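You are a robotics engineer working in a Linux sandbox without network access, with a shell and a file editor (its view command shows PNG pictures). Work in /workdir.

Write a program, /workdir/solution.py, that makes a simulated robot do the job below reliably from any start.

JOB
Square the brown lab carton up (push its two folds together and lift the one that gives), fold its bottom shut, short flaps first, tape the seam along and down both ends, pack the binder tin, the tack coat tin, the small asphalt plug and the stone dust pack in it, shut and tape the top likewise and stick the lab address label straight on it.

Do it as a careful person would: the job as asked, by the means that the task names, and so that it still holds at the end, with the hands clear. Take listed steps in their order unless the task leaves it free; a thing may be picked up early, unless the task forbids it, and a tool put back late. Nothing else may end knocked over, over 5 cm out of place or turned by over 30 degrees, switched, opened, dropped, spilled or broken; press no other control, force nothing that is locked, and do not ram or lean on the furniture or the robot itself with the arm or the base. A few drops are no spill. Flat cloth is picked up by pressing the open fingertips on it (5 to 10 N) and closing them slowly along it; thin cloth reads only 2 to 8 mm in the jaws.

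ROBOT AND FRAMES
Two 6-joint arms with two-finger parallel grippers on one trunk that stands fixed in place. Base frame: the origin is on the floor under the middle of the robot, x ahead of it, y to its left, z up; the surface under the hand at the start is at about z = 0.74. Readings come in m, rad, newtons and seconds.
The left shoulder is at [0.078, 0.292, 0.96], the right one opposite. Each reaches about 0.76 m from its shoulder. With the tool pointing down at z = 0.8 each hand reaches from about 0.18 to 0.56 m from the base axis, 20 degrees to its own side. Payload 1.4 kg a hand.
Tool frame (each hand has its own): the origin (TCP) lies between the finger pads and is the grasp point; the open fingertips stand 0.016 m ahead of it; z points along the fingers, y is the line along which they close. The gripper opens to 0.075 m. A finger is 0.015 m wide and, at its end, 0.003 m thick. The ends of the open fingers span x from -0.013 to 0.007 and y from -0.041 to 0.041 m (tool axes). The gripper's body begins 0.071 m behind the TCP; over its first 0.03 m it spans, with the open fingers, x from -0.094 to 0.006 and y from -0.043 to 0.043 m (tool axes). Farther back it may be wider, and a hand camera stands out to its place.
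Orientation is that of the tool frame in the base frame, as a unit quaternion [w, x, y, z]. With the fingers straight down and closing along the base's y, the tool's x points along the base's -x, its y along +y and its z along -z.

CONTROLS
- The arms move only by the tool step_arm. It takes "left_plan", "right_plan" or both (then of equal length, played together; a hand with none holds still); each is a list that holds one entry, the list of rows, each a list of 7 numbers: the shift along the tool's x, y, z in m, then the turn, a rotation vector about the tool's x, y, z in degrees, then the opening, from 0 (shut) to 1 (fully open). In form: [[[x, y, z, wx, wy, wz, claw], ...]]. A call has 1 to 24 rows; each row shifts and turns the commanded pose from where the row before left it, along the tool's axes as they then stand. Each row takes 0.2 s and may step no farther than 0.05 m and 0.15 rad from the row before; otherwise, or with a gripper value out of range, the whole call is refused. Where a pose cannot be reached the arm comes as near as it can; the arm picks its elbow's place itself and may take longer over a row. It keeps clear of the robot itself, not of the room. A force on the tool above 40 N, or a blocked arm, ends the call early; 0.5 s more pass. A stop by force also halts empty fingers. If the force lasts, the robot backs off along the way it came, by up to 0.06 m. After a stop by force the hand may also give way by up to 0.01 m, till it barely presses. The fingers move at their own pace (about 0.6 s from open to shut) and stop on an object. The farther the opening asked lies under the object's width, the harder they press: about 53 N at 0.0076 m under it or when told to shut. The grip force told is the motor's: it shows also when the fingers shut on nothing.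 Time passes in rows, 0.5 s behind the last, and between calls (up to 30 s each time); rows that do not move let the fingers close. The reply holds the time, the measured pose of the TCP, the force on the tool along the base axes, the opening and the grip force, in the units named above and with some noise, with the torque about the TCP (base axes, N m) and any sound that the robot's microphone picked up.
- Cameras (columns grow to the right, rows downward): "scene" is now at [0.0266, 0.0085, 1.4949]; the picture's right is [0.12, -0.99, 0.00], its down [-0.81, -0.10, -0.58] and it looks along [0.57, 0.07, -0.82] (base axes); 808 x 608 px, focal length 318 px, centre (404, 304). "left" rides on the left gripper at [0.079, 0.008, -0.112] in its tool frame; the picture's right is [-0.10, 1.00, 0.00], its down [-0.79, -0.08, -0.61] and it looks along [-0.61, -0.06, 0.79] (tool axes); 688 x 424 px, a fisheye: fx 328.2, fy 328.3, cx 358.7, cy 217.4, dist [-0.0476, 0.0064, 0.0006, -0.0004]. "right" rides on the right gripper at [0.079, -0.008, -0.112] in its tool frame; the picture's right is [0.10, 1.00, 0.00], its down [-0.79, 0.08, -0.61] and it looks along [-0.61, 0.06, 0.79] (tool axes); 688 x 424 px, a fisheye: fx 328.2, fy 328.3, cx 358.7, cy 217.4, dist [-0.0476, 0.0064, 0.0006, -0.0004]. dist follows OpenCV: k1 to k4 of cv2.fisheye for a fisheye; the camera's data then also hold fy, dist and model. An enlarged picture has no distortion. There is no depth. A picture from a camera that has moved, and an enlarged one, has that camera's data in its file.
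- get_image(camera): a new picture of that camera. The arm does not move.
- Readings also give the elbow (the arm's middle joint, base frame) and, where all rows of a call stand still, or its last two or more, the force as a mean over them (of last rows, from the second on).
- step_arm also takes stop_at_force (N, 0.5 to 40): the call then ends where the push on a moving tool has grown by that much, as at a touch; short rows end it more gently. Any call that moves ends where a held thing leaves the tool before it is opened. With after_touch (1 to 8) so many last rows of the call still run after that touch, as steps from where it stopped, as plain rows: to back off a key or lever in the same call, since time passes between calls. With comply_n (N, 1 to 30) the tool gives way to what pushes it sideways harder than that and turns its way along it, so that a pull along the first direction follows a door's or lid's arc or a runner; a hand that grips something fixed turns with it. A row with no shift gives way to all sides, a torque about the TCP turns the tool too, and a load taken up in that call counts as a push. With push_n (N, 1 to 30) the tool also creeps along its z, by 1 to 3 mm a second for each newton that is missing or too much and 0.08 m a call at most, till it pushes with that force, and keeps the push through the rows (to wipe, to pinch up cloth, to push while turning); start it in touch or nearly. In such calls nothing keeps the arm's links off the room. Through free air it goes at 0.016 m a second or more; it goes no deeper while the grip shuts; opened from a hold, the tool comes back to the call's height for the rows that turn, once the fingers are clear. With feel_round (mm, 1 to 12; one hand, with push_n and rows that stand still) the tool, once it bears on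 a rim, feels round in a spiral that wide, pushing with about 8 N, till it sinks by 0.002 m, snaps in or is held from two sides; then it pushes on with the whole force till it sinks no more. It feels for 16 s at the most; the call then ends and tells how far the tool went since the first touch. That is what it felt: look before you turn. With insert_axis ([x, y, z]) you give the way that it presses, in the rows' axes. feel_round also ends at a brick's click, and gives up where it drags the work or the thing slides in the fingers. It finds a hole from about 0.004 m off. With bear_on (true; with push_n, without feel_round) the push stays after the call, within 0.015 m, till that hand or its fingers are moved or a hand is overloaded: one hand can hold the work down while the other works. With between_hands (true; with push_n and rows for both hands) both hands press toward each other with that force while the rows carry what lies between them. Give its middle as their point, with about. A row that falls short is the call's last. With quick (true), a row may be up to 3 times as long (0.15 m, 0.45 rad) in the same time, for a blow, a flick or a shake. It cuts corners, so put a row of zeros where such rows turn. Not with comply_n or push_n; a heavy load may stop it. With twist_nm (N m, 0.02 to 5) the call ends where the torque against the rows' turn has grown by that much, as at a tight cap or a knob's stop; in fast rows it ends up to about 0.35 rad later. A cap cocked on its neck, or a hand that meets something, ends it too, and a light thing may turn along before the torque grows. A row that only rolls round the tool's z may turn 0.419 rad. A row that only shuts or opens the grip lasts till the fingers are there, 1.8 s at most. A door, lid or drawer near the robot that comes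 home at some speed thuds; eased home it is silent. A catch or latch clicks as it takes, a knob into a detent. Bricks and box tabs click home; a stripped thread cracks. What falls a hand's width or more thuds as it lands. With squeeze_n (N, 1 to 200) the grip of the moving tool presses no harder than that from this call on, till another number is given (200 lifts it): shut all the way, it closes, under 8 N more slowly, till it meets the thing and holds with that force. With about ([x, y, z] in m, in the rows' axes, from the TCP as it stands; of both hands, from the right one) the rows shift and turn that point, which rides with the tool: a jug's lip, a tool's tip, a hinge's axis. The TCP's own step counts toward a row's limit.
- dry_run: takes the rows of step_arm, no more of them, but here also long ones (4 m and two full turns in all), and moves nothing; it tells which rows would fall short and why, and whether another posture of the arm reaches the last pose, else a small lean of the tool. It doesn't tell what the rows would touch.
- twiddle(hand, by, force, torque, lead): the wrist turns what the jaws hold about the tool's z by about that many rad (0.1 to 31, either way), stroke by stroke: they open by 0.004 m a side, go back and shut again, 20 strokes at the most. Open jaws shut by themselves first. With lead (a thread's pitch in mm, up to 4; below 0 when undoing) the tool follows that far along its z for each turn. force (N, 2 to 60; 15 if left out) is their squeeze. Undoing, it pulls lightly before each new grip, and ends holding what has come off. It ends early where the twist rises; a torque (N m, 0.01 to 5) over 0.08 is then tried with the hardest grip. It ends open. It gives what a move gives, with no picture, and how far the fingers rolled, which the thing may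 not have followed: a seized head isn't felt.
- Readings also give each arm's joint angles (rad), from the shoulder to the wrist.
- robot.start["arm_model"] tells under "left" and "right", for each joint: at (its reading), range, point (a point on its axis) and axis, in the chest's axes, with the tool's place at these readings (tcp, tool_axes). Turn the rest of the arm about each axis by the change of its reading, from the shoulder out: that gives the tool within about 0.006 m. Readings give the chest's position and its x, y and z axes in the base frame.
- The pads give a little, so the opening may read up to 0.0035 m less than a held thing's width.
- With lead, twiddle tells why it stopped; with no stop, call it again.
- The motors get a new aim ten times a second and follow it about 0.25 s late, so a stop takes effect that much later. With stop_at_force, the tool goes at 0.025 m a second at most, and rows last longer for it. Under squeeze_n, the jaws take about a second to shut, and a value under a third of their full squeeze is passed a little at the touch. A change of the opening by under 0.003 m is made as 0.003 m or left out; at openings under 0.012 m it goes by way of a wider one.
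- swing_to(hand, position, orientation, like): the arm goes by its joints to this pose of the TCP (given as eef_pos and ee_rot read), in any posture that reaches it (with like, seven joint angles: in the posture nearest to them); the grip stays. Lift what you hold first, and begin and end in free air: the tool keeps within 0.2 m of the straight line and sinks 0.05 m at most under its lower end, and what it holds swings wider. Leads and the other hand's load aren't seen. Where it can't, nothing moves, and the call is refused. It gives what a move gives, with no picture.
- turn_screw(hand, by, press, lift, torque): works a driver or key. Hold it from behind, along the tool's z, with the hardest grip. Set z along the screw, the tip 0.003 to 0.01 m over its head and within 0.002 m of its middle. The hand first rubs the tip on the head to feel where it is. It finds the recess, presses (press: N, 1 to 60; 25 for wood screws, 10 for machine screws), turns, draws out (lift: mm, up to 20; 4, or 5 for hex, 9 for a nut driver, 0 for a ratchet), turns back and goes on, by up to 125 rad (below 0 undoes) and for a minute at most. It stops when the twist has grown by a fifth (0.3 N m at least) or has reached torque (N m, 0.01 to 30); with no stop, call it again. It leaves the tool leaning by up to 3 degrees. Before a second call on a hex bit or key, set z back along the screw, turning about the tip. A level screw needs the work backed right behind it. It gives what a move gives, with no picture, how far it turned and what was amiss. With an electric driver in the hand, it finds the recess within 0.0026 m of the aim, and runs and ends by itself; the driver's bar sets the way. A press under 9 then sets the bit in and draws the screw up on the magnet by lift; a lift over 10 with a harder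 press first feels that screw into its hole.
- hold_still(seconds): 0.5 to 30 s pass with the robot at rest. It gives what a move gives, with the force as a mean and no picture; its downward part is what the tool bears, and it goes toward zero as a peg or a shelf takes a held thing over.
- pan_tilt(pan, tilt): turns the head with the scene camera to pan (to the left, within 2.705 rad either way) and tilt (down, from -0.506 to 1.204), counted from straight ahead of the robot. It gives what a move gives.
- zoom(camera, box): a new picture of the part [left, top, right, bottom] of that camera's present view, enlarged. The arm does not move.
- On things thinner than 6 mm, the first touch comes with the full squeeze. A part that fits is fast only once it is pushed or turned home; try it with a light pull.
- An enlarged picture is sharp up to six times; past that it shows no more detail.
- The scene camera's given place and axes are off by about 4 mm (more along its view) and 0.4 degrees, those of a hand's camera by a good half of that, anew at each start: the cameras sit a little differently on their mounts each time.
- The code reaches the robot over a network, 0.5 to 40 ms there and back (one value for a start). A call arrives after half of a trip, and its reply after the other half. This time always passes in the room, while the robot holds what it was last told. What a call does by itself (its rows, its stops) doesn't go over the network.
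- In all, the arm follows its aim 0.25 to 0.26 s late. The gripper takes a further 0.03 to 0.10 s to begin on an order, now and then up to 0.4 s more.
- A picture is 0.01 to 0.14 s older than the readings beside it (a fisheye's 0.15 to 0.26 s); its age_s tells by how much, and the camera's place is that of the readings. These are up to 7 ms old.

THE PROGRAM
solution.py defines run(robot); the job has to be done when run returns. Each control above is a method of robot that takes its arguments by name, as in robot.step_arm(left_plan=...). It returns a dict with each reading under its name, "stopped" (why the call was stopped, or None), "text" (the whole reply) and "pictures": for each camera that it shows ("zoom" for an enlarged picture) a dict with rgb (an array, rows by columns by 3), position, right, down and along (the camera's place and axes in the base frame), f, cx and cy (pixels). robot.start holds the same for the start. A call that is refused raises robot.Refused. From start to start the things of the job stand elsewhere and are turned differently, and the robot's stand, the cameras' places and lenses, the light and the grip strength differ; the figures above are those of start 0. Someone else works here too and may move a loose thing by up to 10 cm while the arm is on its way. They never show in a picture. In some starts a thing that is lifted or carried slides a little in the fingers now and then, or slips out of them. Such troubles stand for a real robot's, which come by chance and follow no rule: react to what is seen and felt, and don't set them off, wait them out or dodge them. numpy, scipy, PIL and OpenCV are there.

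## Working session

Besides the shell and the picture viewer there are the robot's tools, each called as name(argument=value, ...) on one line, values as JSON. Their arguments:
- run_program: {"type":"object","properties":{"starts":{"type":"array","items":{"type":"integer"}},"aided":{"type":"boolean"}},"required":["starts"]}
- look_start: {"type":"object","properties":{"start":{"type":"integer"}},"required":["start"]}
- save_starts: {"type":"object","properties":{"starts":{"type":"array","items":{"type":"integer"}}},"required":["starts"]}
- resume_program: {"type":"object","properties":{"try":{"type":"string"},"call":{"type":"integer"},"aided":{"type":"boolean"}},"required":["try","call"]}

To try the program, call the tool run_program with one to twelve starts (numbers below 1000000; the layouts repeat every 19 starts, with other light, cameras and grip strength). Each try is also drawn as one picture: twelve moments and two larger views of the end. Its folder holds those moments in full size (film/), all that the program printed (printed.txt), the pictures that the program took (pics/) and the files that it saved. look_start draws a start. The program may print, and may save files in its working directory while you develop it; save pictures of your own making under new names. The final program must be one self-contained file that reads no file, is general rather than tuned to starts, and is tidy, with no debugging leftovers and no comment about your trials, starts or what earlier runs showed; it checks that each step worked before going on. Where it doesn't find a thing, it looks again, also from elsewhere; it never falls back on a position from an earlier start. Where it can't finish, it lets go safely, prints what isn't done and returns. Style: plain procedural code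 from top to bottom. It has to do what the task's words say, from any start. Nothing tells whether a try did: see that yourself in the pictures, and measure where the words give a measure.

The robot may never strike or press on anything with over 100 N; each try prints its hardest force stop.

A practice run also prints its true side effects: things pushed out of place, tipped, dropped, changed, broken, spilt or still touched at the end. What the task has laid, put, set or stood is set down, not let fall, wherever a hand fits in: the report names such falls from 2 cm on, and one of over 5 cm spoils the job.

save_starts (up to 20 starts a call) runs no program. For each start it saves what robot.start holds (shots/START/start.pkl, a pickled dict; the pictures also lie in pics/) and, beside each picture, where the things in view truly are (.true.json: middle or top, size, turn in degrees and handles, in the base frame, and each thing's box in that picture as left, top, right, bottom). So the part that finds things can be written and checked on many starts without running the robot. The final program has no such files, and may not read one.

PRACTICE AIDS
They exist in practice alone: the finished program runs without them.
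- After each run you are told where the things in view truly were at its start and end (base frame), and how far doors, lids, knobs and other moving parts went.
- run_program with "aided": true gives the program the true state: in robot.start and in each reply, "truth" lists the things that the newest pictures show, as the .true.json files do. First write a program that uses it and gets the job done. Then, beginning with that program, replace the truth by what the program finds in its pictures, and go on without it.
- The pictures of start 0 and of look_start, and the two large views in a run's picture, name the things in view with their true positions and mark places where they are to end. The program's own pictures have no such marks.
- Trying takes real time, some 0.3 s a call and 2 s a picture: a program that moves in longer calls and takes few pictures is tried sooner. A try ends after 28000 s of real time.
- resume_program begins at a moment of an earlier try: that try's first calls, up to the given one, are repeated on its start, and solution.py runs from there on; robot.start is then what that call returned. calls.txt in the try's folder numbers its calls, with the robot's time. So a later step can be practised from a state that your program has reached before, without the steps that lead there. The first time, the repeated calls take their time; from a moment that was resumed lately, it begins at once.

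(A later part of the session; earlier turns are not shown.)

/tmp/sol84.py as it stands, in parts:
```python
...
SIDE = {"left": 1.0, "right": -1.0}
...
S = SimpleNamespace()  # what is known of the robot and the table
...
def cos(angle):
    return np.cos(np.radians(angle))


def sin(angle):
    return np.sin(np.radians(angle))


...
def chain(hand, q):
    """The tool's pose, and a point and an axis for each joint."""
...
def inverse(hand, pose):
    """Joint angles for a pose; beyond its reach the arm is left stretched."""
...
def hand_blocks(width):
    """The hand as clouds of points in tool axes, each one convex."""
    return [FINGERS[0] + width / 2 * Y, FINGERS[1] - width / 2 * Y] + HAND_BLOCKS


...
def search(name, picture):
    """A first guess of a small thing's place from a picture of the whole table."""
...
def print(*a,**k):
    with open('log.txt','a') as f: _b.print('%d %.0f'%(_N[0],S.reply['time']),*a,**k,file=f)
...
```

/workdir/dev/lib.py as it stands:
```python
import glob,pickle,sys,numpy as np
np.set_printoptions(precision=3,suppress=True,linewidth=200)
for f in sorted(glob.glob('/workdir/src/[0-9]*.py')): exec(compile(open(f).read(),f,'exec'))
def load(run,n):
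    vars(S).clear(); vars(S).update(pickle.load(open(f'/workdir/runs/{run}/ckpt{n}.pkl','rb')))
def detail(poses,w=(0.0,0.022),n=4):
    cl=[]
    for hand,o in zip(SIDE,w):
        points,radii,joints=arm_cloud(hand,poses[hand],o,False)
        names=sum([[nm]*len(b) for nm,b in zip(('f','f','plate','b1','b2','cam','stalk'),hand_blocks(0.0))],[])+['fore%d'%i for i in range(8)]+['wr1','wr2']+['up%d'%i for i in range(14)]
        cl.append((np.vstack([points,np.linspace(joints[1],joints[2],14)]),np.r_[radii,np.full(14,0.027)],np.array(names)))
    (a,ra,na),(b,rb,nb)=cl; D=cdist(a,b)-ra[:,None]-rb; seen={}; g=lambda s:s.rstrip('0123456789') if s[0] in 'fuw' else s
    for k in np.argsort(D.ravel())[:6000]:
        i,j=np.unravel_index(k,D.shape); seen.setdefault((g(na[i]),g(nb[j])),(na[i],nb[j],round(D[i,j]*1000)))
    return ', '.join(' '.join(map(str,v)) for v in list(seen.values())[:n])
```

```bash
cd /workdir; cat src/24_room.py; cat /tmp/a.py
```

```text
# ---------------------------------------------------------------- room for the arms

BODY = [part((-0.055, 0, 0.43), np.eye(3), (0.2, 0.45, 0.43)), part((0, 0, 0.8), np.eye(3), (0.055, 0.055, 0.8), True),
        *(part(level(base(hand), 0.8), np.eye(3), (0.06, 0.06, 0.16), True) for hand in SIDE)]
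HAND_CLOUDS = {}


def obstacles(ignore=(), **supposed):
    """All solid parts, stacked for gaps(); things can be left out, or supposed to be elsewhere."""
    things = {**S.things, **supposed}
    parts = BODY + [a for name, thing in things.items() if name not in ignore for a in shape(name, thing)]
    if "table" not in ignore:
        parts = parts + [part((0.7, 0, TABLE - 0.3), np.eye(3), (0.6, 1.0, 0.3))]
    return stacked(parts)


def arm_cloud(hand, pose, opening=None, loads=True):
    """Balls that cover the hand, its load and the forearm: centres and radii. Also the joints' places."""
    opening = round(S.claw[hand] if opening is None else opening, 3)
    if opening not in HAND_CLOUDS:
        HAND_CLOUDS[opening] = np.vstack(hand_blocks(opening))
    points = HAND_CLOUDS[opening]
    if S.held[hand] and loads:
        points = np.vstack([points, S.held[hand].skin])
    joints = chain(hand, inverse(hand, pose))[1]
    links = np.vstack([np.linspace(joints[2], joints[3], 8), np.linspace(joints[3], joints[4], 3)[1:]])
    return np.vstack([pose[0] + points @ pose[1].T, links]), np.r_[np.zeros(len(points)), np.full(10, 0.036)], joints


def room(hand, pose, world, opening=None):
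    """How far the arm stays from the obstacles and from itself; below zero also out of its reach."""
    free = 0.4 * freedom(hand, pose)
    if free < 0:
        return free
    points, radii, joints = arm_cloud(hand, pose, opening)
    bone = unit(joints[2] - joints[1])
    near = points[:-10] - joints[1]
    own = np.linalg.norm(near - np.clip(near @ bone, 0, UPPER)[:, None] * bone, axis=1).min() - 0.035
    return min(free, own, (gaps(world, points) - radii).min())


def spacing(name, thing):
    """How far a thing would stay from the other things and the robot's body."""
    return gaps(obstacles([name, "table"]), skin(shape(name, thing), 0.03)).min()


def between_arms(aims, loads=True):
    """The robot goes by the commanded poses when it keeps its arms apart."""
    (a, ra), (b, rb) = ((np.vstack([points, np.linspace(joints[1], joints[2], 14)]), np.r_[radii, np.full(14, 0.027)])
                        for points, radii, joints in (arm_cloud(hand, command(hand, aims[hand]), None, loads) for hand in SIDE))
    return (cdist(a, b) - ra[:, None] - rb).min() - 0.02


def roomiest(options, measure, enough=0.012):
    """The first option whose measures are all large enough, or else the one whose least is largest."""
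    best, most = None, -np.inf
    for option in options:
        least = np.inf
        for value in measure(option):
            least = min(least, value)
            if least <= most:
                break
        if least >= enough:
            return option, least
        if least > most:
            best, most = option, least
    return best, most


def rows_between(a, b, step, turn):
    angle = np.arccos(np.clip((np.trace(a[1].T @ b[1]) - 1) / 2, -1, 1))
    return max(1, int(np.ceil(max(np.linalg.norm(b[0] - a[0]) / step, angle / turn) - 1e-6)))


def joint_path(hand, a, b):
    start, end = inverse(hand, a), inverse(hand, b)
    probe = [forward(hand, start + (end - start) * s) for s in np.linspace(0, 1, 5)]
    count = 4 * max(rows_between(*pair, 0.004, 0.013) for pair in zip(probe, probe[1:])) // 10 + 1
    return [forward(hand, start + (end - start) * (k + 1) / count) for k in range(count - 1)] + [b]


def route(hand, start, goal, other=None):
    """A path that keeps clear of everything, and of the other arm if its pose is given; else None."""
    world = obstacles()

    def clearance(pose):
        free = room(hand, pose, world)
        return free if other is None or free < 0 else min(free, between_arms({hand: pose, OTHER[hand]: other}))

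    ends = [(end[0], clearance(end) - 0.004) for end in (start, goal)]

    def leg(a, b):
        path = joint_path(hand, a, b)
        for pose in path[len(path) // 2::-4] + path[len(path) // 2::4] + path:
            if clearance(pose) < min(0.02, *(free + 0.2 * np.linalg.norm(pose[0] - p) for p, free in ends)):
                return None
        return path

    def exits(end):
        shifts = (0.06 * Z, -0.07 * end[1][:, 2], 0.14 * Z, 0.08 * (Z + SIDE[hand] * Y), 0.1 * SIDE[hand] * Y)
        return [end] + [moved(end, shift) for shift in shifts if leg(end, moved(end, shift))]

    if direct := leg(start, goal):
        return direct
    outs, ins = exits(start), exits(goal)
    for a, b in sorted(product(range(len(outs)), range(len(ins))), key=sum)[1:]:
        if middle := leg(outs[a], ins[b]):
            return (joint_path(hand, start, outs[a]) if a else []) + middle + (joint_path(hand, ins[b], goal) if b else [])
    chance, centre = np.random.default_rng(0), (inverse(hand, start) + inverse(hand, goal)) / 2
    for k in range(400):
        via = forward(hand, np.clip(centre + chance.normal(size=6) * (0.25 + k / 400), LOW + 0.15, HIGH - 0.15))
        if clearance(via) > 0.03:
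            first = next((joint_path(hand, start, a) + path for a in outs if (path := leg(a, via))), None)
            last = first and next((path + joint_path(hand, b, goal) for b in ins if (path := leg(via, b))), None)
            if last:
                return first + last
    return None


exec(open('/workdir/dev/lib.py').read())
import re
S.held=dict.fromkeys(SIDE); S.claw={}
G=['f','plate','b1','b2','cam','stalk']+['fo%d'%i for i in range(8)]+['wr1','wr2']+['up%d'%i for i in range(14)]
idx=np.array(sum([[G.index(nm)]*len(b) for nm,b in zip(('f','f','plate','b1','b2','cam','stalk'),hand_blocks(0.0))],[])+list(range(6,30)))
def D(l,r):
    cl=[]
    for h,p,o in(('left',l,0.0),('right',r,0.022)):
        pts,rad,j=arm_cloud(h,p,o,False); cl.append((np.vstack([pts,np.linspace(j[1],j[2],14)]),np.r_[rad,np.full(14,0.027)]))
    (a,ra),(b,rb)=cl; d=cdist(a,b)-ra[:,None]-rb
    d=np.array([d[idx==i].min(0) for i in range(30)]); return np.array([d[:,idx==i].min(1) for i in range(30)]).T
ok,bad=[],[]
for f in glob.glob('runs/085*/arms.pkl'):
    for left,r,t in pickle.load(open(f,'rb')):
        m=re.search(r'\(row (\d+): ([^;]*);',t)
        if t.startswith('every'): ok+=[D(left[-1],r)]
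        elif m and t.startswith('left') and 'right hand' not in t and 'other arm' in m.group(2) and int(m.group(1))>3:
            k=int(m.group(1))-1; bad.append(D(left[k],r)); ok.append(D(left[k-1],r))
ok,bad=np.array(ok),np.array(bad); print(len(ok),len(bad))
def radii(x): return np.r_[x[:6],np.interp(range(8),(0,3.5,7),x[6:9]),x[9:11],np.interp(range(14),(0,6.5,13),x[11:14])]
def mins(A,x): r=radii(x); return (A-r[:,None]-r).reshape(len(A),-1).min(1)
def res(x): return np.r_[np.minimum(mins(ok,x),0),np.maximum(mins(bad,x),0),0.05*(x-0.01)]
best=min((least_squares(res,np.random.default_rng(s).uniform(0,0.03,14),loss='soft_l1',f_scale=0.003) for s in range(6)),key=lambda r:r.cost)
print((best.x*1000).round()); print('ok',np.percentile(mins(ok,best.x)*1000,(0,2,10,50)).round(),'bad',np.percentile(mins(bad,best.x)*1000,(50,90,98,100)).round())
x0=np.full(14,0.01); print('old bad',np.percentile(mins(bad,x0)*1000,(0,50,90,98,100)).round())
r=radii(best.x); import collections
print(collections.Counter(tuple(G[i][:2] for i in np.unravel_index((A-r[:,None]-r).argmin(),(30,30))) for A in bad))
```

```bash
cd /workdir; cat src/10_base.py src/20_shapes.py
```

```text
"""Square up the lab carton, tape its bottom, pack it, tape its top and label it.

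Lengths are in metres, forces in newtons, joint angles in radians and all other angles in degrees.
A pose is a pair of a position and a rotation matrix. The carton's axes are u (along its seam, to
the robot's right) and v (across the seam, away from the robot).
"""
from contextlib import suppress
from itertools import product, repeat
from types import SimpleNamespace

import cv2
import numpy as np
from scipy.optimize import least_squares
from scipy.spatial.distance import cdist
from scipy.spatial.transform import Rotation

X, Y, Z = np.eye(3)
TABLE = 0.74
SIDE = {"left": 1.0, "right": -1.0}
OTHER = {"left": "right", "right": "left"}
OPEN = 0.075

S = SimpleNamespace()  # what is known of the robot and the table


class Trouble(Exception):
    """A step did not work."""


# ---------------------------------------------------------------- geometry

def unit(v):
    return np.asarray(v, float) / np.linalg.norm(v)


def cos(angle):
    return np.cos(np.radians(angle))


def sin(angle):
    return np.sin(np.radians(angle))


def cross(a, b):
    return np.array([a[1] * b[2] - a[2] * b[1], a[2] * b[0] - a[0] * b[2], a[0] * b[1] - a[1] * b[0]])


def rot(axis, angle):
    x, y, z = unit(axis)
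    k = np.array([[0, -z, y], [z, 0, -x], [-y, x, 0]])
    return np.eye(3) + sin(angle) * k + (1 - cos(angle)) * k @ k


def rotvec(R):
    return Rotation.from_matrix(R).as_rotvec()


def turned(vector):
    return Rotation.from_rotvec(vector).as_matrix()


def heading(v):
    return np.degrees(np.arctan2(v[1], v[0]))


def toward(angle):
    return np.array([cos(angle), sin(angle), 0.0])


def level(p, z):
    return np.array([p[0], p[1], z])


def apart(a, b):
    """Distance in the table's plane."""
    return float(np.hypot(a[0] - b[0], a[1] - b[1]))


def between(a, b, share):
    return a[0] + (b[0] - a[0]) * share, a[1] @ turned(rotvec(a[1].T @ b[1]) * share)


def tool(azimuth=0.0, pitch=0.0, roll=0.0, yaw=0.0):
    """Fingers down with the camera toward the robot, then pitched forward, swung left and rolled."""
    return rot(Z, azimuth) @ rot(Y, -pitch) @ np.diag([-1.0, 1, -1]) @ rot(X, -yaw) @ rot(Z, roll)


def axes(x, z):
    return np.column_stack([x, cross(z, x), z])


def leaning(inward, along, angle):
    """Fingers that point into a wall and lean along it by an angle, the camera toward the wall."""
    return axes(sin(angle) * inward - cos(angle) * along, cos(angle) * inward + sin(angle) * along)


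# ---------------------------------------------------------------- the arms' kinematics

LOW = np.array([-2.583, -1.535, 0.035, -1.535, -1.535, -2.059])
HIGH = np.array([2.583, 2.059, 3.054, 1.535, 1.535, 2.059])
UPPER, FORE, FORE_BEND, WRIST, HAND, CRANK = 0.2639, 0.2522, 0.2402, 0.074, 0.1662, 0.044
STIFFNESS = np.array([80, 80, 80, 10, 10, 10.0])  # of the motors, N m per rad
GIVE = np.array([0, 0.0015, 0.0015, 0.012, 0.012, 0.012])  # between motor and link, rad per N m


def base(hand):
    return np.array([0.06, 0.3 * SIDE[hand], 0.96])


def chain(hand, q):
    """The tool's pose, and a point and an axis for each joint."""
    out = np.array([np.cos(q[0]), np.sin(q[0]), 0.0])
    side = np.array([-out[1], out[0], 0.0])
    pitch = q[1] + q[2] + q[3]
    upper, fore, last, below = (out * np.sin(a) + Z * np.cos(a)
                                for a in (q[1], q[1] + q[2] - FORE_BEND, pitch, pitch + np.pi / 2))
    shoulder = base(hand) + 0.02 * out
    elbow = shoulder + UPPER * upper
    wrist = elbow + FORE * fore
    knuckle = wrist + WRIST * last
    z = last * np.cos(q[4]) + side * np.sin(q[4])
    x = below * np.cos(q[5]) + cross(z, below) * np.sin(q[5])
    return ((knuckle + HAND * z + CRANK * x, axes(x, z)),
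            np.array([base(hand), shoulder, elbow, wrist, knuckle, knuckle]),
            np.array([Z, side, side, side, -below, z]))


def forward(hand, q):
    return chain(hand, q)[0]


def inverse(hand, pose):
    """Joint angles for a pose; beyond its reach the arm is left stretched."""
    p, R = pose
    x, z = R[:, 0], R[:, 2]
    knuckle = p - HAND * z - CRANK * x - base(hand)
    azimuth = np.arctan2(knuckle[1], knuckle[0])
    out = np.array([np.cos(azimuth), np.sin(azimuth), 0.0])
    yaw = np.arcsin(np.clip(z[1] * out[0] - z[0] * out[1], -1, 1))
    pitch = (np.arctan2(z @ out, z[2]) + np.pi / 4) % (2 * np.pi) - np.pi / 4
    below = out * np.cos(pitch) - Z * np.sin(pitch)
    roll = np.arctan2(x @ cross(z, below), x @ below)
    a, b = knuckle @ out - 0.02 - WRIST * np.sin(pitch), knuckle[2] - WRIST * np.cos(pitch)
    bend = np.arccos(np.clip((a * a + b * b - UPPER ** 2 - FORE ** 2) / (2 * UPPER * FORE), -1, 1))
    shoulder = np.arctan2(a, b) - np.arctan2(FORE * np.sin(bend), UPPER + FORE * np.cos(bend))
    return np.array([azimuth, shoulder, bend + FORE_BEND, pitch - shoulder - bend - FORE_BEND, yaw, roll])


def levers(hand, q, point):
    """How a point on the hand moves with each joint, a row per joint."""
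    _, origins, pivots = chain(hand, q)
    return np.cross(pivots, point - origins)


def sag(hand, q):
    """How far each link hangs off its motor under the arm's own weight."""
    (p, R), origins, pivots = chain(hand, q)
    centres = np.array([origins[1:3].mean(0), origins[2:4].mean(0), origins[4], p + R @ [-0.03, 0, -0.1]])
    carried = np.array([[1, 1, .35, .65]] * 2 + [[0, 1, .35, .65], [0, 0, .35, .65]] + [[0, 0, 0, .65]] * 2)
    moments = carried @ centres - carried.sum(1)[:, None] * origins
    return -9.81 * GIVE * (pivots[:, 0] * moments[:, 1] - pivots[:, 1] * moments[:, 0])


def true_pose(hand, q, error):
    """Where the tool is when the motors read q, given the six joints' and the base's errors."""
    p, R = forward(hand, q + error[:6] + sag(hand, q))
    return p + error[6:9], R


def motor_angles(hand, pose):
    """What the motors must read for the tool to be truly at a pose."""
    q = inverse(hand, (pose[0] - S.error[hand][6:9], pose[1]))
    return q - S.error[hand][:6] - sag(hand, q)


def freedom(hand, pose):
    """How far the nearest joint is from its limit; below zero the pose is out of reach."""
    q = inverse(hand, (pose[0] - S.error[hand][6:9], pose[1]))
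    stretch = 0.5 * (q[2] - FORE_BEND - 0.15)
    q = q - S.error[hand][:6]
    return min((q - LOW).min(), (HIGH - q).min(), stretch)


def eased(hand, pose):
    """Where the wrist can't bend far enough for a pose, the fingers' pitch gives way and their place stays."""
    p, R = pose
    for _ in range(6):
        q = inverse(hand, (p - S.error[hand][6:9], R)) - S.error[hand][:6]
        if q[3] < HIGH[3] - 0.035:
            break
        R = turned(0.65 * (q[3] - HIGH[3] + 0.04) * np.array([np.sin(q[0]), -np.cos(q[0]), 0])) @ R
    return p, R


def pushing(hand, pose, force, point=None):
    """The aim that makes the soft arm, resting at a pose, push with a force at a point (the fingertips).
    An aim too far off would count as a blocked arm, which limits the force."""
    point = tip_of(pose) if point is None else point
    q = inverse(hand, eased(hand, pose))
    bend = levers(hand, q, point) @ force * (1 / STIFFNESS + GIVE)
    return forward(hand, q + bend * 0.1 / max(0.1, np.linalg.norm(bend @ levers(hand, q, pose[0]))))


def tip_of(pose):
    return pose[0] + 0.016 * pose[1][:, 2]


def tip_at(point, R, offset=(0, 0, 0)):
    """The pose that puts the fingertips, or a spot beside them in tool axes, at a point."""
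    return point - R @ (np.asarray(offset) + 0.016 * Z), R


def moved(pose, shift):
    return pose[0] + shift, pose[1]


# ---------------------------------------------------------------- shapes of the things

ITEMS = {"binder tin": ("red", (0.0275, 0.0275, 0.018)),
         "tack coat tin": ("blue", (0.0275, 0.0275, 0.018)),
         "small asphalt plug": ("dark", (0.0255, 0.0255, 0.019)),
         "stone dust pack": ("green", (0.0375, 0.025, 0.017))}
PACK = "stone dust pack"
POSTER = np.array([0.42, 0.3])
POSTER_LEAN = 30.0
LABEL = np.array([0.114, 0.076])
LABEL_Z = 0.815
GUN_Z = 0.769
GUN_HUB = np.array([0.036, 0.009, 0.0])
GUN_ROLLER = np.array([0.142, -0.0505, 0.0])
LONG, SHORT, WALL, FLAP, BOARD = 0.25, 0.17, 0.101, 0.086, 0.004
FLAT = 2.0  # the angle between the walls of the carton as it comes


def part(centre, R, half, round_=False):
    """A box, or a cylinder about its third axis."""
    return SimpleNamespace(centre=np.asarray(centre, float), R=R, half=np.asarray(half, float), round=round_)


def placed(parts, p, R):
    return [part(p + R @ a.centre, R @ a.R, a.half, a.round) for a in parts]


BOX_CORNERS = np.array(list(product((-1, 1), repeat=3)), float)
RIM_POINTS = np.array([[cos(a), sin(a), z] for a in range(0, 360, 15) for z in (-1, 1)])


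def corners(a):
    return a.centre + ((RIM_POINTS if a.round else BOX_CORNERS) * a.half) @ a.R.T


def stacked(parts):
    return tuple(np.array([getattr(a, field) for a in parts]) for field in ("centre", "R", "half", "round"))


def gaps(stack, points):
    """From each point to the nearest of the stacked parts, below zero inside it."""
    centres, turns, halves, round_ = stack
    d = np.abs((points - centres[:, None]) @ turns)
    d[round_, :, 0], d[round_, :, 1] = np.hypot(d[round_, :, 0], d[round_, :, 1]), 0
    x, y, z = np.moveaxis(d - halves[:, None], -1, 0)
    deepest = np.maximum(np.maximum(x, y), z)
    return np.where(deepest < 0, deepest, np.sqrt(sum(np.maximum(a, 0) ** 2 for a in (x, y, z)))).min(0)


def skin(parts, spacing=0.02):
    """Points spread over the surfaces of parts."""
    points = []
    for a in parts:
        if a.round:
            points.append(np.vstack([corners(a), a.centre + a.R[:, 2] * a.half[2], a.centre - a.R[:, 2] * a.half[2]]))
        else:
            grid = np.array(list(product(*(np.linspace(-1, 1, int(2 * h / spacing) + 2) for h in a.half))))
            points.append(a.centre + (grid[np.abs(grid).max(1) == 1] * a.half) @ a.R.T)
    return np.vstack(points)


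GUN = [part(GUN_HUB, np.eye(3), (0.054, 0.054, 0.026), True),
       part((-0.092, -0.018, 0), np.eye(3), (0.063, 0.011, 0.016)),
       part(GUN_ROLLER, np.eye(3), (0.013, 0.013, 0.026), True),
       part((0.108, -0.022, 0), rot(Z, -40), (0.032, 0.01, 0.026)),
       part((-0.03, 0, -0.028), np.eye(3), (0.025, 0.033, 0.001))]


def carton_parts(centre, R, fold=90.0, upper=(0, 0, 0, 0), lower=(0, 0, 0, 0)):
    """Walls and flaps. R holds u, the way across and the way up the tube; the flaps' angles are
    those of the left, right, near and far one, 0 when open and 90 when shut."""
    slant = toward(fold)
    walls = ((-LONG / 2 * X, slant, SHORT, 1), (LONG / 2 * X, slant, SHORT, -1),
             (-SHORT / 2 * slant, X, LONG, -1), (SHORT / 2 * slant, X, LONG, 1))
    parts = []
    for k, (middle, along, length, sense) in enumerate(walls):
        out = sense * cross(Z, along)
        middle = middle + BOARD / 2 * out
        parts.append(part(middle, axes(along, Z), (length / 2, BOARD / 2, WALL / 2)))
        for up, angles in ((Z, upper), (-Z, lower)):
            way = cos(angles[k]) * up - sin(angles[k]) * out
            hinge = middle + (WALL / 2 - BOARD * (length == SHORT)) * up
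            parts.append(part(hinge + FLAP / 2 * way, axes(along, way), (length / 2 - 0.003, BOARD / 2, FLAP / 2)))
    return placed(parts, centre, R)


def carton_centre(thing):
    height = {"lying": BOARD + SHORT / 2 * sin(thing.fold), "on flaps": WALL / 2 + FLAP, "upright": WALL / 2 + 0.002}
    return level(thing.at, TABLE + height[thing.stance])


def shape(name, thing):
    """The parts of a thing that stands at thing.at, turned by thing.yaw."""
    R = rot(Z, thing.yaw)
    if name == "carton":
        R = R @ rot(X, 90) if thing.stance == "lying" else R
        return carton_parts(carton_centre(thing), R, thing.fold, thing.upper, thing.lower)
    if name == "gun":
        return placed(GUN, level(thing.at, GUN_Z), R)
    if name == "label":
        return [part(level(thing.at, LABEL_Z), R, (*LABEL / 2, 0.0005))]
    if name == "feeder":
        return [part(level(thing.at, TABLE + 0.0375), R, (0.059, 0.06, 0.0375))]
    if name == "poster":
        R = R @ rot(Y, thing.lean)
        return [part(level(thing.at, TABLE + 0.002) + POSTER[1] / 2 * R[:, 2], R, (0.0005, *POSTER / 2))]
    half = ITEMS[name][1]
    return [part(level(thing.at, TABLE + half[2]), R, half, name != PACK)]


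def changed(thing, **changes):
    return SimpleNamespace(**{**vars(thing), **changes})


def wedge(sense):
    """Points on one shut finger."""
    rows = [np.linspace([0.007 + 0.009 * s, sense * thick, 0.016 - 0.058 * s],
                        [-0.008 - 0.052 * s, sense * thick, 0.016 - 0.058 * s], 2 + int(3 * s))
            for s in np.linspace(0, 1, 5) for thick in (0, 0.003 + 0.023 * s)]
    return np.vstack(rows + [skin([part((-0.037, sense * 0.014, -0.054), np.eye(3), (0.055, 0.014, 0.008))], 0.03)])


FINGERS = (wedge(1), wedge(-1))
HAND_BLOCKS = [skin([part(centre, np.eye(3), half)], 0.03) for centre, half in (
    ((-0.038, 0, -0.068), (0.058, 0.045, 0.012)), ((-0.055, 0, -0.108), (0.045, 0.035, 0.028)),
    ((-0.043, 0, -0.168), (0.043, 0.042, 0.032)), ((0.085, 0, -0.12), (0.015, 0.02, 0.015)),
    ((0.035, 0, -0.12), (0.035, 0.005, 0.005)))]


def hand_blocks(width):
    """The hand as clouds of points in tool axes, each one convex."""
    return [FINGERS[0] + width / 2 * Y, FINGERS[1] - width / 2 * Y] + HAND_BLOCKS
```

```bash
cd /workdir; cat src/26_motion.py src/75_closing.py; cat dev/x3.py
```

```text
# ---------------------------------------------------------------- driving the arms

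PARK = {hand: (np.array([0.2, 0.52 * side, 1.05]), tool(55 * side, 20)) for hand, side in SIDE.items()}


def ask(control, **arguments):
    reply = getattr(S.robot, control)(**arguments)
    if "left_eef_pos" in reply:
        S.reply = reply
    S.heard += " ".join(line for line in reply["text"].split("\n") if line.startswith("heard"))
    return reply


def wait(seconds):
    for _ in range(int(np.ceil(seconds / 30))):
        ask("hold_still", seconds=seconds / np.ceil(seconds / 30))


def read_pose(reply, hand):
    return np.array(reply[hand + "_eef_pos"]), Rotation.from_quat(np.roll(reply[hand + "_ee_rot"], -1)).as_matrix()


def burden(hand, q):
    """The torques that the load in a hand puts on the joints."""
    if not S.held[hand]:
        return np.zeros(6)
    p, R = forward(hand, q)
    return -S.held[hand].weight * levers(hand, q, p + R @ S.held[hand].centre)[:, 2]


def pose(hand):
    """Where the tool truly is."""
    q = inverse(hand, read_pose(S.reply, hand))
    return true_pose(hand, q + burden(hand, q) * GIVE, S.error[hand])


def tip(hand):
    return tip_of(pose(hand))


def width(hand):
    return S.reply[hand + "_grip_width"]


def command(hand, aim):
    q = motor_angles(hand, aim)
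    return forward(hand, np.clip(q - burden(hand, q) * (1 / STIFFNESS + GIVE), LOW + 0.01, HIGH - 0.01))


def take_stock():
    """Rows are steps from the commanded pose, which a stop leaves unknown: set it to where the hands are."""
    for hand in SIDE:
        S.aim[hand] = pose(hand)
        p, R = S.sent[hand] = command(hand, S.aim[hand])
        with suppress(S.robot.Refused):
            ask("swing_to", hand=hand, position=p.tolist(), like=list(S.reply[hand + "_joint angles"]),
                orientation=np.roll(Rotation.from_matrix(R).as_quat(), 1).tolist())


def play(paths, **options):
    """Send a pose per row for each hand."""
    rows = {hand: [] for hand in paths}
    for k in range(max(map(len, paths.values()))):
        aims = {hand: eased(hand, path[min(k, len(path) - 1)]) for hand, path in paths.items()}
        goals = {hand: command(hand, aim) for hand, aim in aims.items()}
        count = max(rows_between(S.sent[hand], goal, 0.049, 0.148) for hand, goal in goals.items())
        for hand, goal in goals.items():
            (p, R), whole = S.sent[hand], S.sent[hand]
            for q, Q in (between(whole, goal, (i + 1) / count) for i in range(count)):
                rows[hand].append([*(R.T @ (q - p)).tolist(), *np.degrees(rotvec(R.T @ Q)).tolist(), S.claw[hand] / OPEN])
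                p, R = q, Q
            S.sent[hand], S.aim[hand] = goal, aims[hand]
    for k in range(0, max(map(len, rows.values())), 24):
        reply = ask("step_arm", **{hand + "_plan": [plan[k:k + 24]] for hand, plan in rows.items()}, **options)
        short = [line for line in reply["text"].split("\n") if "out of reach" in line or "would meet" in line]
        if reply["stopped"] or short:
            take_stock()
            raise Trouble(f"the move was stopped: {reply['stopped'] or short[0]}")


def move(ways, step=0.01, turn=0.08, **options):
    """Both hands in step, in straight lines through their lists of poses."""
    paths, last = {hand: [] for hand in ways}, dict(S.aim)
    for poses in zip(*ways.values()):
        count = max(rows_between(last[hand], goal, step, turn) for hand, goal in zip(ways, poses))
        for hand, goal in zip(ways, poses):
            paths[hand] += [between(last[hand], goal, (k + 1) / count) for k in range(count)]
            last[hand] = goal
    play(paths, **options)


def together(*stops):
    """Ways for move() from poses that the hands are to pass at the same time."""
    return {hand: [stop[hand] for stop in stops] for hand in stops[0]}


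def shift(hand, by, step=0.01):
    move({hand: [moved(S.aim[hand], by)]}, step)


def grip(hand, opening, **options):
    S.claw[hand] = opening
    play({hand: [S.aim[hand]] * 4}, **options)


def settle(goals, tolerance=0.0012):
    """Nudge the aims until the soft arms have truly got to these poses."""
    for _ in range(4):
        misses = {hand: (goal[0] - pose(hand)[0], goal[1] @ pose(hand)[1].T) for hand, goal in goals.items()}
        nudges = {hand: [(S.aim[hand][0] + way, turn @ S.aim[hand][1])] for hand, (way, turn) in misses.items()
                  if np.abs(way).max() > tolerance}
        if not nudges:
            return
        if max(np.linalg.norm(way) for way, _ in misses.values()) > 0.03:
            raise Trouble("a hand is held up")
        move(nudges, 0.02)


def travel(goals, opening=None):
    """Through free air to a pose for one or both hands, together if they can't meet."""
    goals = {hand: eased(hand, goal) for hand, goal in goals.items()}
    for hand in goals:
        if opening is not None and not S.held[hand]:
            S.claw[hand] = opening
    if len(goals) == 2:
        paths = {hand: route(hand, S.aim[hand], goal) for hand, goal in goals.items()}
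        if all(paths.values()):
            least = min(0.02, between_arms(S.aim) - 0.005, between_arms(goals) - 0.005)
            if all(between_arms({hand: path[min(k, len(path) - 1)] for hand, path in paths.items()}) > least
                   for k in range(max(map(len, paths.values())))):
                return play(paths)
    for order in (list(goals), list(goals)[::-1])[:len(goals)]:
        places, paths = dict(S.aim), {}
        for hand in order:
            paths[hand], places[hand] = route(hand, places[hand], goals[hand], places[OTHER[hand]]), goals[hand]
        if all(paths.values()):
            return [play({hand: paths[hand]}) for hand in order]
    raise Trouble("no free way was found for the arm")


def park(*hands):
    away = {hand: PARK[hand] for hand in hands or SIDE if np.linalg.norm(S.aim[hand][0] - PARK[hand][0]) > 0.005}
    if away:
        travel(away)


# ---------------------------------------------------------------- folding the flaps

def set_flaps(**angles):
    carton = S.things["carton"]
    note("carton", changed(carton, upper=tuple(angles.get(name, old) for name, old in zip(("left", "right", "near", "far"), carton.upper))))


def fold_short_flaps():
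    """Both at once and far into the carton, so that they spring back to level."""
    centre, u, _ = frame()
    hinges = {hand: centre - side * LONG / 2 * u + (WALL / 2 - BOARD) * Z for hand, side in SIDE.items()}

    def fingers(angle, force=0.0, off=0.0, steep=78):
        poses = {}
        for hand, side in SIDE.items():
            along, out = cos(angle) * Z + sin(angle) * side * u, sin(angle) * Z - cos(angle) * side * u
            R = leaning(side * u, -Z, np.interp(angle, (0, 110, 150), (40, 60, steep))) @ rot(Z, 180)
            touch = hinges[hand] + np.interp(angle, (90, 150), (0.06, 0.048)) * along + (0.003 + off) * out
            poses[hand] = pushing(hand, tip_at(touch, R, TIP_EDGE), -force * out, touch)
        return poses

    travel(fingers(0, off=0.03), 0.0)
    move(together(*(fingers(angle, np.interp(angle, (30, 120), (0, 6))) for angle in (*range(0, 131, 10), 137))))
    wait(8)
    reached = [(tip(hand) - hinges[hand]) @ np.column_stack([Z, side * u]) for hand, side in SIDE.items()]
    move(together(*(fingers(angle, steep=68) for angle in range(130, 59, -10))))
    move(together({hand: moved(pose, 0.05 * Z) for hand, pose in fingers(60).items()}), 0.015)
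    if min(heading(way) % 360 for way in reached) < 135:
        raise Trouble("the short flaps did not go down far enough")
    note("carton", changed(S.things["carton"], fold=90.0))
    set_flaps(left=90, right=90)


def fold_long_flap(name):
    """Both hands bear on the flap's edge and roll it down; it springs back half the way."""
    carton = see_carton()
    centre, u, v = frame()
    inward = v if name == "near" else -v
    hinge = centre + WALL / 2 * Z - (SHORT + BOARD) / 2 * inward
    pitch, bearing = (-2, np.array([-0.02, 0.005, -0.013])) if name == "near" else (28, np.array([0.01, 0.012, -0.028]))

    def fingers(angle, force=0.0, up=0.0):
        poses, slant = {}, min(8, 90 - angle)
        for hand, side in SIDE.items():
            touch = hinge + FLAP * (cos(angle) * Z + sin(angle) * inward) + up * Z - 0.055 * side * u
            rest = tip_at(touch, rot(v, -50 * side) @ tool(carton.yaw + 90, pitch), bearing * (1, side, 1))
            poses[hand] = pushing(hand, rest, force * (sin(slant) * inward - cos(slant) * Z), touch)
        return poses

    travel(fingers(0, up=0.035), 0.0)
    move(together(fingers(0), fingers(0, 6)), 0.008)
    move(together(*(fingers(angle, 8) for angle in np.linspace(0, 90, 13)[1:])), 0.007)
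    wait(6)
    short = min(tip(hand)[2] - tip_of(flat)[2] for hand, flat in fingers(90).items())
    move(together(fingers(90), *(fingers(angle, up=0.012) for angle in (80, 70, 60, 50)), fingers(40, up=0.04)), 0.015)
    if short > 0.025:
        set_flaps(left=60, right=60)
        raise Trouble(f"the {name} long flap did not go down")
    set_flaps(**{name: 50})


def fold_flaps():
    bring_carton(work_places)
    if min(S.things["carton"].upper[:2]) < 90:
        fold_short_flaps()
    for k, name in ((2, "near"), (3, "far")):
        if S.things["carton"].upper[k] < 50:
            park()
            fold_long_flap(name)


# ---------------------------------------------------------------- taping

ROLLER_RADIUS = 0.013
ABOVE = forward("left", np.array([-0.55, -0.15, 1.35, 0.3, -0.2, 1.5]))  # clear of the gun's way


def gun_pose(point, yaw, lead, force=np.zeros(3)):
    """The right hand's aim for the roller to be at a point, the handle leading it leftward by an angle."""
    load = S.held["right"]
    roller = load.grasp[1].T @ (level(load.thing.at, GUN_Z) + rot(Z, load.thing.yaw) @ GUN_ROLLER - load.grasp[0])
    R = axes(sin(lead) * toward(yaw) - cos(lead) * Z, toward(yaw + 90)) @ tool(load.thing.yaw - 180).T @ load.grasp[1]
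    return pushing("right", (point - R @ roller, R), force, point)


def hold_long_flaps():
    """A left finger on each long flap keeps the seam shut. Gives the hand's pose without the push."""
    centre, u, _ = frame()
    rest = choose([tip_at(centre + (WALL / 2 + BOARD) * Z - back * u, leaning(u, -Z, lean) @ rot(Z, 180))
                   for back, lean in ((0.06, 55), (0.07, 50), (0.075, 44))],
                  lambda rest: [freedom("left", moved(rest, 0.075 * Z))], "hold the long flaps", 0.03)
    travel({"left": moved(rest, 0.075 * Z)}, OPEN)
    for height, force in ((0.035, 0), (0.03, 10), (0.015, 14), (0, 17)):
        move({"left": [pushing("left", moved(rest, height * Z), -force * Z)]}, 0.008)
    if pose("left")[0][2] > rest[0][2] + 0.012:
        raise Trouble("the long flaps do not shut")
    return rest


def tape_seam():
    """Up the right wall, along the seam and down the left wall; then the tape is drawn over the blade."""
    locate("gun")
    bring_carton(taping_places, 0.014)
    take_gun(taping_grasp(S.things["gun"]))
    regauge_gun()
    lift("right")
    rest = hold_long_flaps()
    resting = S.things["carton"]
    carton = see_carton(changed(resting, upper=SHUT))
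    note("carton", changed(carton, upper=resting.upper))
    centre, u, v = frame()
    top, wall = WALL / 2 + BOARD + ROLLER_RADIUS, LONG / 2 + BOARD + ROLLER_RADIUS

    def gun(along, height, lead, force=np.zeros(3)):
        return gun_pose(centre + along * u + height * Z - 0.002 * v, carton.yaw, lead, force)

    def roll(step, *stops):
        move({"right": list(stops)}, step, 0.05)
        check_load("right")

    def brace(style, up=0.0, force=0.0):
        point = centre + (WALL / 2 + BOARD + up) * Z - 0.04 * u + style[0] * v
        return pushing("left", tip_at(point, tool(heading(point - base("left")), style[1], 95)), -force * (Z + u / 4))

    def measures(option):
        lead, *style = option
        yield room("right", gun(-0.165, top - 0.075, lead), obstacles(["carton"]))
        for left in (brace(style, 0.03), brace(style, 0, 12)):
            yield between_arms({"left": left, "right": gun(-0.157, top - 0.021, lead)}, loads=False)
        yield between_arms({"left": brace(style), "right": gun(-0.15, top - 0.021, lead)}) + 0.01

    lead, *style = choose(product((85, 92, 77, 100, 68), (0.04, -0.035, 0.06), (25, 15, 35)), measures, "tape the left wall", 0.012, -0.006)
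    halfway = choose((0.02, 0.03, 0.04, 0.05), lambda along: [between_arms(
        {"left": S.aim["left"], "right": gun(along, top, -5, -9 * Z - u)}, loads=False)], "tape the seam", -0.004, -0.012)
    travel({"right": gun(wall + 0.035, -0.005, -5)})
    regauge_gun()
    S.heard = ""
    roll(0.006, gun(wall, -0.005, -5, -4 * u))
    roll(0.004, gun(wall, 0.035, -5, 0.5 * Z - 4 * u), gun(wall - 0.004, top + 0.003, -5, 0.5 * Z - 1.5 * u))
    roll(0.005, gun(0.118, top + 0.008, -5))
    roll(0.005, gun(0.118, top, -5, -8 * Z))
    roll(0.006, gun(halfway, top, -5, -9 * Z - u))
    if "rip" not in S.heard:
        raise Trouble("the tape did not stick to the carton")
    note("carton", carton)
    move({"left": [moved(rest, 0.01 * Z), moved(rest, 0.06 * Z - 0.05 * u)]}, 0.012)
    travel({"left": ABOVE}, 0.0)
    roll(0.008, gun(-0.04, top, 35, -8 * Z - u))
    roll(0.008, gun(-0.105, top, min(lead, 85), -6 * Z))
    roll(0.004, gun(-0.15, top - 0.003, lead, -3.5 * Z))
    roll(0.004, gun(-0.157, top - 0.021, lead))
    travel({"left": brace(style, 0.03)})
    move({"left": [brace(style), brace(style, 0, 12)]}, 0.008)
    roll(0.004, gun(-0.152, top - 0.043, lead))
    roll(0.004, gun(0.003 - wall, top - 0.043, lead, 6 * u - 0.5 * Z))
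    roll(0.004, gun(0.003 - wall, top - 0.071, lead, 6 * u - 0.5 * Z))
    roll(0.006, gun(-0.165, top - 0.075, lead))
    move({"left": [brace(style, 0.03)]})
    park("left")
    roll(0.012, gun(-0.175, 0.01, 35), gun(-0.17, 0.11, 22))
    roll(0.03, gun(0.1, 0.11, 0))
    if "snap" not in S.heard:
        raise Trouble("the tape was not cut")
    regauge_gun()
    put_down("right", S.held["right"].thing)


def survey_arms():
    import pickle
    g=np.random.default_rng(int(S.reply['left_eef_pos'][0]*1e4)); S.things={}; park(); out=[]
    travel({'left':ABOVE},0.0); travel({'right':(np.array([0.40,-0.25,1.0]),axes(sin(40)*toward(-90)-cos(40)*Z,X))},0.022)
    def rows(h,poses):
        p,R=S.sent[h]; r=[]
        for q,Q in poses: r.append([*(R.T@(q-p)).tolist(),*np.degrees(rotvec(R.T@Q)).tolist(),S.claw[h]/OPEN]); p,R=q,Q
        return [r]
    for k in range(260):
        c=np.array([g.uniform(.385,.425),g.uniform(-.19,-.13),g.choice([0.927,0.843])]); lead=g.uniform(66,102); yaw=-90+g.uniform(-4,4)
        R=axes(sin(lead)*toward(yaw)-cos(lead)*Z,toward(yaw+90)); p=c+[0,0.157,-0.008]-R@[0.197,-0.0325,0.003]*np.array([1,1,1])
        if p[2]<c[2]+0.197*cos(lead)-0.008: p=c+[0,0.157,-0.008]-R@[0.197,0.0325,0.003]
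        r=(p+g.uniform(-.012,.012,3)+0.03*Z,rot(Y,-g.uniform(0,12))@R)
        point=c+[g.uniform(-.05,.06),g.uniform(0.03,0.08),0]; b=tip_at(point,tool(heading(point-base('left')),g.uniform(10,42),95,g.uniform(-20,12)))
        P=pushing('left',b,np.array([0,3,-12.])); L=[moved(b,0.06*Z),moved(b,0.03*Z)]+[between(b,P,s) for s in np.linspace(0,2.2,19)]
        if min(freedom('right',r),freedom('left',L[0]),freedom('left',L[-1]))<0.02: continue
        A=S.sent['left']; left=[A,A]+L; right=[between(S.sent['right'],r,0.5),r]+[r]*len(L)
        try: t=S.robot.dry_run(left_plan=rows('left',left),right_plan=rows('right',right))['text']
        except S.robot.Refused as e: t='REFUSED '+str(e)
        out.append((left,r,t))
    pickle.dump(out,open('arms.pkl','wb'))
ONLY=[('survey','survey_arms')]
```

```bash
cd /workdir; cat dev/lib.py; cat > /tmp/b.py <<'EOF'
exec(open('/workdir/dev/lib.py').read())
import re, collections
S.held=dict.fromkeys(SIDE); S.claw={}
names=('f','f','plate','b1','b2','cam','stalk')
def cloud(h,p,o):
    bl=hand_blocks(o); pts=np.vstack(bl)@p[1].T+p[0]; lab=sum([[n]*len(b) for n,b in zip(names,bl)],[])
    q=inverse(h,p); j=chain(h,q)[1]; out=np.array([np.cos(q[0]),np.sin(q[0]),0]); side=np.array([-out[1],out[0],0])
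    d=out*np.sin(q[1]+q[2])+Z*np.cos(q[1]+q[2])
    knee=j[3]-0.245*d
    ex={'el':np.array([j[2]]),'kn':np.array([knee+0.055*d]),'tube':np.linspace(knee+0.08*d,j[3]-0.03*d,10),'wr':np.array([j[3]]),'wr2':np.array([(j[3]+j[4])/2]),'knu':np.array([j[4]]),'up':np.linspace(j[1],j[2],14)[1:-1],'sh':np.array([j[1]])}
    for k,v in ex.items(): pts=np.vstack([pts,v]); lab+=[k]*len(v)
    return pts,np.array(lab)
G=['f','plate','b1','b2','cam','stalk','el','kn','tube','wr','wr2','knu','up','sh']
def D(l,r):
    (a,la),(b,lb)=cloud('left',l,0.0),cloud('right',r,0.022); d=cdist(a,b)
    d=np.array([d[la==g].min(0) for g in G]); return np.array([d[:,lb==g].min(1) for g in G]).T
ok,bad=[],[]
for f in glob.glob('runs/085*/arms.pkl'):
    for left,r,t in pickle.load(open(f,'rb')):
        m=re.search(r'\(row (\d+): ([^;]*);',t)
        if t.startswith('every'): ok+=[D(left[-1],r)]
        elif m and t.startswith('left') and 'right hand' not in t and 'other arm' in m.group(2) and int(m.group(1))>3:
            k=int(m.group(1))-1; bad.append(D(left[k],r)); ok.append(D(left[k-1],r))
ok,bad=np.array(ok),np.array(bad); print(len(ok),len(bad))
x0=np.array([5,5,5,5,10,5,40,40,30,40,35,35,30,40])/1000
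def mins(A,r): return (A-r[:,None]-r).reshape(len(A),-1).min(1)
def res(x): return np.r_[np.minimum(mins(ok,x),0),np.maximum(mins(bad,x),0),0.05*(x-x0)]
best=min((least_squares(res,x0+np.random.default_rng(s).uniform(-0.01,0.02,14),loss='soft_l1',f_scale=0.003) for s in range(8)),key=lambda r:r.cost)
print(dict(zip(G,(best.x*1000).round()))); print('ok',np.percentile(mins(ok,best.x)*1000,(0,2,10,50)).round(),'bad',np.percentile(mins(bad,best.x)*1000,(50,90,98,100)).round())
r=best.x
print(collections.Counter(tuple(G[i] for i in np.unravel_index((A-r[:,None]-r).argmin(),(14,14))) for A in bad))
EOF
python3 /tmp/b.py; python3 - <<'EOF'
import pickle,glob,collections,re
for f in glob.glob('/workdir/runs/085*/arms.pkl'):
    d=pickle.load(open(f,'rb')); print(len(d)); 
    for x in d[:6]: print(x[2][:400])
    break
EOF
```

```text
import glob,pickle,sys,numpy as np
np.set_printoptions(precision=3,suppress=True,linewidth=200)
for f in sorted(glob.glob('/workdir/src/[0-9]*.py')): exec(compile(open(f).read(),f,'exec'))
def load(run,n):
    vars(S).clear(); vars(S).update(pickle.load(open(f'/workdir/runs/{run}/ckpt{n}.pkl','rb')))
def detail(poses,w=(0.0,0.022),n=4):
    cl=[]
    for hand,o in zip(SIDE,w):
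        points,radii,joints=arm_cloud(hand,poses[hand],o,False)
        names=sum([[nm]*len(b) for nm,b in zip(('f','f','plate','b1','b2','cam','stalk'),hand_blocks(0.0))],[])+['fore%d'%i for i in range(8)]+['wr1','wr2']+['up%d'%i for i in range(14)]
        cl.append((np.vstack([points,np.linspace(joints[1],joints[2],14)]),np.r_[radii,np.full(14,0.027)],np.array(names)))
    (a,ra,na),(b,rb,nb)=cl; D=cdist(a,b)-ra[:,None]-rb; seen={}; g=lambda s:s.rstrip('0123456789') if s[0] in 'fuw' else s
    for k in np.argsort(D.ravel())[:6000]:
        i,j=np.unravel_index(k,D.shape); seen.setdefault((g(na[i]),g(nb[j])),(na[i],nb[j],round(D[i,j]*1000)))
    return ', '.join(' '.join(map(str,v)) for v in list(seen.values())[:n])
262 200
{'f': np.float64(5.0), 'plate': np.float64(4.0), 'b1': np.float64(10.0), 'b2': np.float64(11.0), 'cam': np.float64(-11.0), 'stalk': np.float64(5.0), 'el': np.float64(44.0), 'kn': np.float64(61.0), 'tube': np.float64(45.0), 'wr': np.float64(58.0), 'wr2': np.float64(35.0), 'knu': np.float64(35.0), 'up': np.float64(46.0), 'sh': np.float64(40.0)}
ok [-12.  -9.  -4.   4.] bad [-2.  7. 13. 22.]
Counter({('kn', 'kn'): 69, ('tube', 'kn'): 54, ('up', 'b2'): 27, ('wr', 'kn'): 17, ('b2', 'kn'): 9, ('up', 'kn'): 6, ('tube', 'tube'): 6, ('b2', 'el'): 5, ('up', 'wr'): 3, ('wr', 'tube'): 1, ('b2', 'up'): 1, ('el', 'kn'): 1, ('up', 'tube'): 1})
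173
every row is in reach
every row is in reach
left hand would fall short: row 13, 14, 15, 16, 17, 18, 19, 20, 21, 22, 23 (row 13: the arm would meet the other arm; short by 0.01 m and 0.035 rad; another posture of the arm reaches the last pose)
left hand would fall short: row 3, 7, 8, 9, 10, 11, 12, 13, 14, 15, 16, 17, 18, 19, 20, 21, 22, 23 (row 3: the arm would meet the other arm; short by 0.01 m and 0.035 rad; another posture of the arm reaches the last pose)
left hand would fall short: row 20, 21, 22, 23 (row 20: the arm would meet the other arm; short by 0.01 m and 0.035 rad; another posture of the arm reaches the last pose)
left hand would fall short: row 5, 6, 7, 8, 9, 10, 11, 12, 13, 14, 15, 16, 17, 18, 19, 20, 21, 22, 23 (row 5: the arm would meet the other arm; short by 0.021 m and 0.0 rad; another posture of the arm reaches the last pose)
```

```bash
cd /workdir; python3 - <<'EOF'
import pickle
d=pickle.load(open('/workdir/runs/'+[x for x in __import__('os').listdir('/workdir/runs') if x.startswith('026')][0]+'/dry.pkl','rb'))
print(type(d),len(d)); 
import collections
x=d[0] if isinstance(d,list) else d
print(repr(x)[:1200])
print(sum('other arm' in repr(x) for x in d))
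EOF
cat > /tmp/c.py <<'EOF'
exec(open('/workdir/dev/lib.py').read())
import re, collections
S.held=dict.fromkeys(SIDE); S.claw={}
names=('f','f','plate','b1','b2','cam','stalk')
def cloud(h,p,o,off):
    bl=hand_blocks(o); pts=np.vstack(bl)@p[1].T+p[0]; lab=sum([[n]*len(b) for n,b in zip(names,bl)],[])
    q=inverse(h,p); j=chain(h,q)[1]; out=np.array([np.cos(q[0]),np.sin(q[0]),0]); side=np.array([-out[1],out[0],0])
    d=out*np.sin(q[1]+q[2])+Z*np.cos(q[1]+q[2])
    knee=j[3]-0.245*d
    ex={'el':np.array([j[2]]),**{'t%d'%i:np.array([knee+s*d]) for i,s in enumerate(np.linspace(0.025,0.245,9))},'wr2':np.array([(j[3]+j[4])/2]),'knu':np.array([j[4]]),'up':np.linspace(j[1],j[2],14)[2:-2],'sh':np.array([j[1]])}
    for k,v in ex.items(): pts=np.vstack([pts,v]); lab+=[k]*len(v)
    return pts,np.array(lab)
G=['f','plate','b1','b2','cam','stalk','el']+['t%d'%i for i in range(9)]+['wr2','knu','up','sh']
def D(l,r):
    (a,la),(b,lb)=cloud('left',l,0.0,0),cloud('right',r,0.022,0); d=cdist(a,b)
    d=np.array([d[la==g].min(0) for g in G]); return np.array([d[:,lb==g].min(1) for g in G]).T
ok,bad=[],[]
for f in glob.glob('runs/085*/arms.pkl'):
    for left,r,t in pickle.load(open(f,'rb')):
        m=re.search(r'\(row (\d+): ([^;]*);',t)
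        if t.startswith('every'): ok+=[D(left[-1],r)]
        elif m and t.startswith('left') and 'right hand' not in t and 'other arm' in m.group(2) and int(m.group(1))>3:
            k=int(m.group(1))-1; bad.append(D(left[k],r)); ok.append(D(left[k-1],r))
ok,bad=np.array(ok),np.array(bad); print(len(ok),len(bad))
x0=np.array([8,8,8,8,10,5,45]+[45]*9+[45,45,40,45])/1000
def mins(A,r): return (A-r[:,None]-r).reshape(len(A),-1).min(1)
def res(x): return np.r_[np.minimum(mins(ok,x),0),np.maximum(mins(bad,x),0),0.05*(x-x0)]
best=min((least_squares(res,x0+np.random.default_rng(s).uniform(-0.015,0.015,len(G)),loss='soft_l1',f_scale=0.003) for s in range(10)),key=lambda r:r.cost)
print(dict(zip(G,(best.x*1000).round().tolist()))); print('ok',np.percentile(mins(ok,best.x)*1000,(0,2,10,50)).round(),'bad',np.percentile(mins(bad,best.x)*1000,(50,90,98,100)).round())
r=best.x
print(collections.Counter(tuple(G[i] for i in np.unravel_index((A-r[:,None]-r).argmin(),(len(G),)*2)) for A in bad))
EOF
python3 /tmp/c.py
```

```text
<class 'list'> 350
('arms', (array([0.35236432, 0.11256955, 0.78739033]), array([[-0.81979216, -0.54760047,  0.16755457],
       [-0.49260787,  0.82353538,  0.28129516],
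       [-0.29202448,  0.14806486, -0.94488015]])), [(array([ 0.35999299, -0.22743045,  0.82200177]), array([[ 0.42242335, -0.83889941,  0.34322921],
       [-0.89750181, -0.33420195,  0.28774912],
       [-0.12668469, -0.42960079, -0.89408845]])), (array([ 0.35999299, -0.21343045,  0.82200177]), array([[ 0.42242335, -0.83889941,  0.34322921],
       [-0.89750181, -0.33420195,  0.28774912],
       [-0.12668469, -0.42960079, -0.89408845]])), (array([ 0.35999299, -0.19943045,  0.82200177]), array([[ 0.42242335, -0.83889941,  0.34322921],
       [-0.89750181, -0.33420195,  0.28774912],
       [-0.12668469, -0.42960079, -0.89408845]])), (array([ 0.35999299, -0.18543045,  0.82200177]), array([[ 0.42242335, -0.83889941,  0.34322921],
       [-0.89750181, -0.33420195,  0.28774912],
       [-0.12668469, -0.42960079, -0.89408845]])), (array([ 0.35999299, -0.17143045,  0.82200177]), array([[ 0.42242335, -0.83889941,  0.34322921],
       [-0.89750181, -0.33420195,  0.28774912],
       [-0.12668469, -0.42960079, -0.89408845]])), (array([ 0.359992
105
262 200
{'f': 15.0, 'plate': 8.0, 'b1': -2.0, 'b2': 3.0, 'cam': -24.0, 'stalk': 3.0, 'el': 44.0, 't0': 40.0, 't1': 62.0, 't2': 46.0, 't3': 45.0, 't4': 40.0, 't5': 45.0, 't6': 52.0, 't7': 54.0, 't8': 43.0, 'wr2': 47.0, 'knu': 63.0, 'up': 48.0, 'sh': 47.0}
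ok [-16.  -9.  -4.   4.] bad [-3.  6. 13. 21.]
Counter({('t1', 't1'): 67, ('t6', 't1'): 26, ('up', 'knu'): 22, ('t3', 't1'): 22, ('t7', 't1'): 18, ('t5', 't1'): 11, ('up', 'b2'): 6, ('up', 't6'): 5, ('knu', 't1'): 5, ('el', 't1'): 5, ('up', 't1'): 3, ('t3', 't5'): 2, ('b2', 't1'): 2, ('t7', 't5'): 1, ('b2', 'up'): 1, ('b2', 'el'): 1, ('t6', 't3'): 1, ('t3', 't3'): 1, ('up', 't7'): 1})
```

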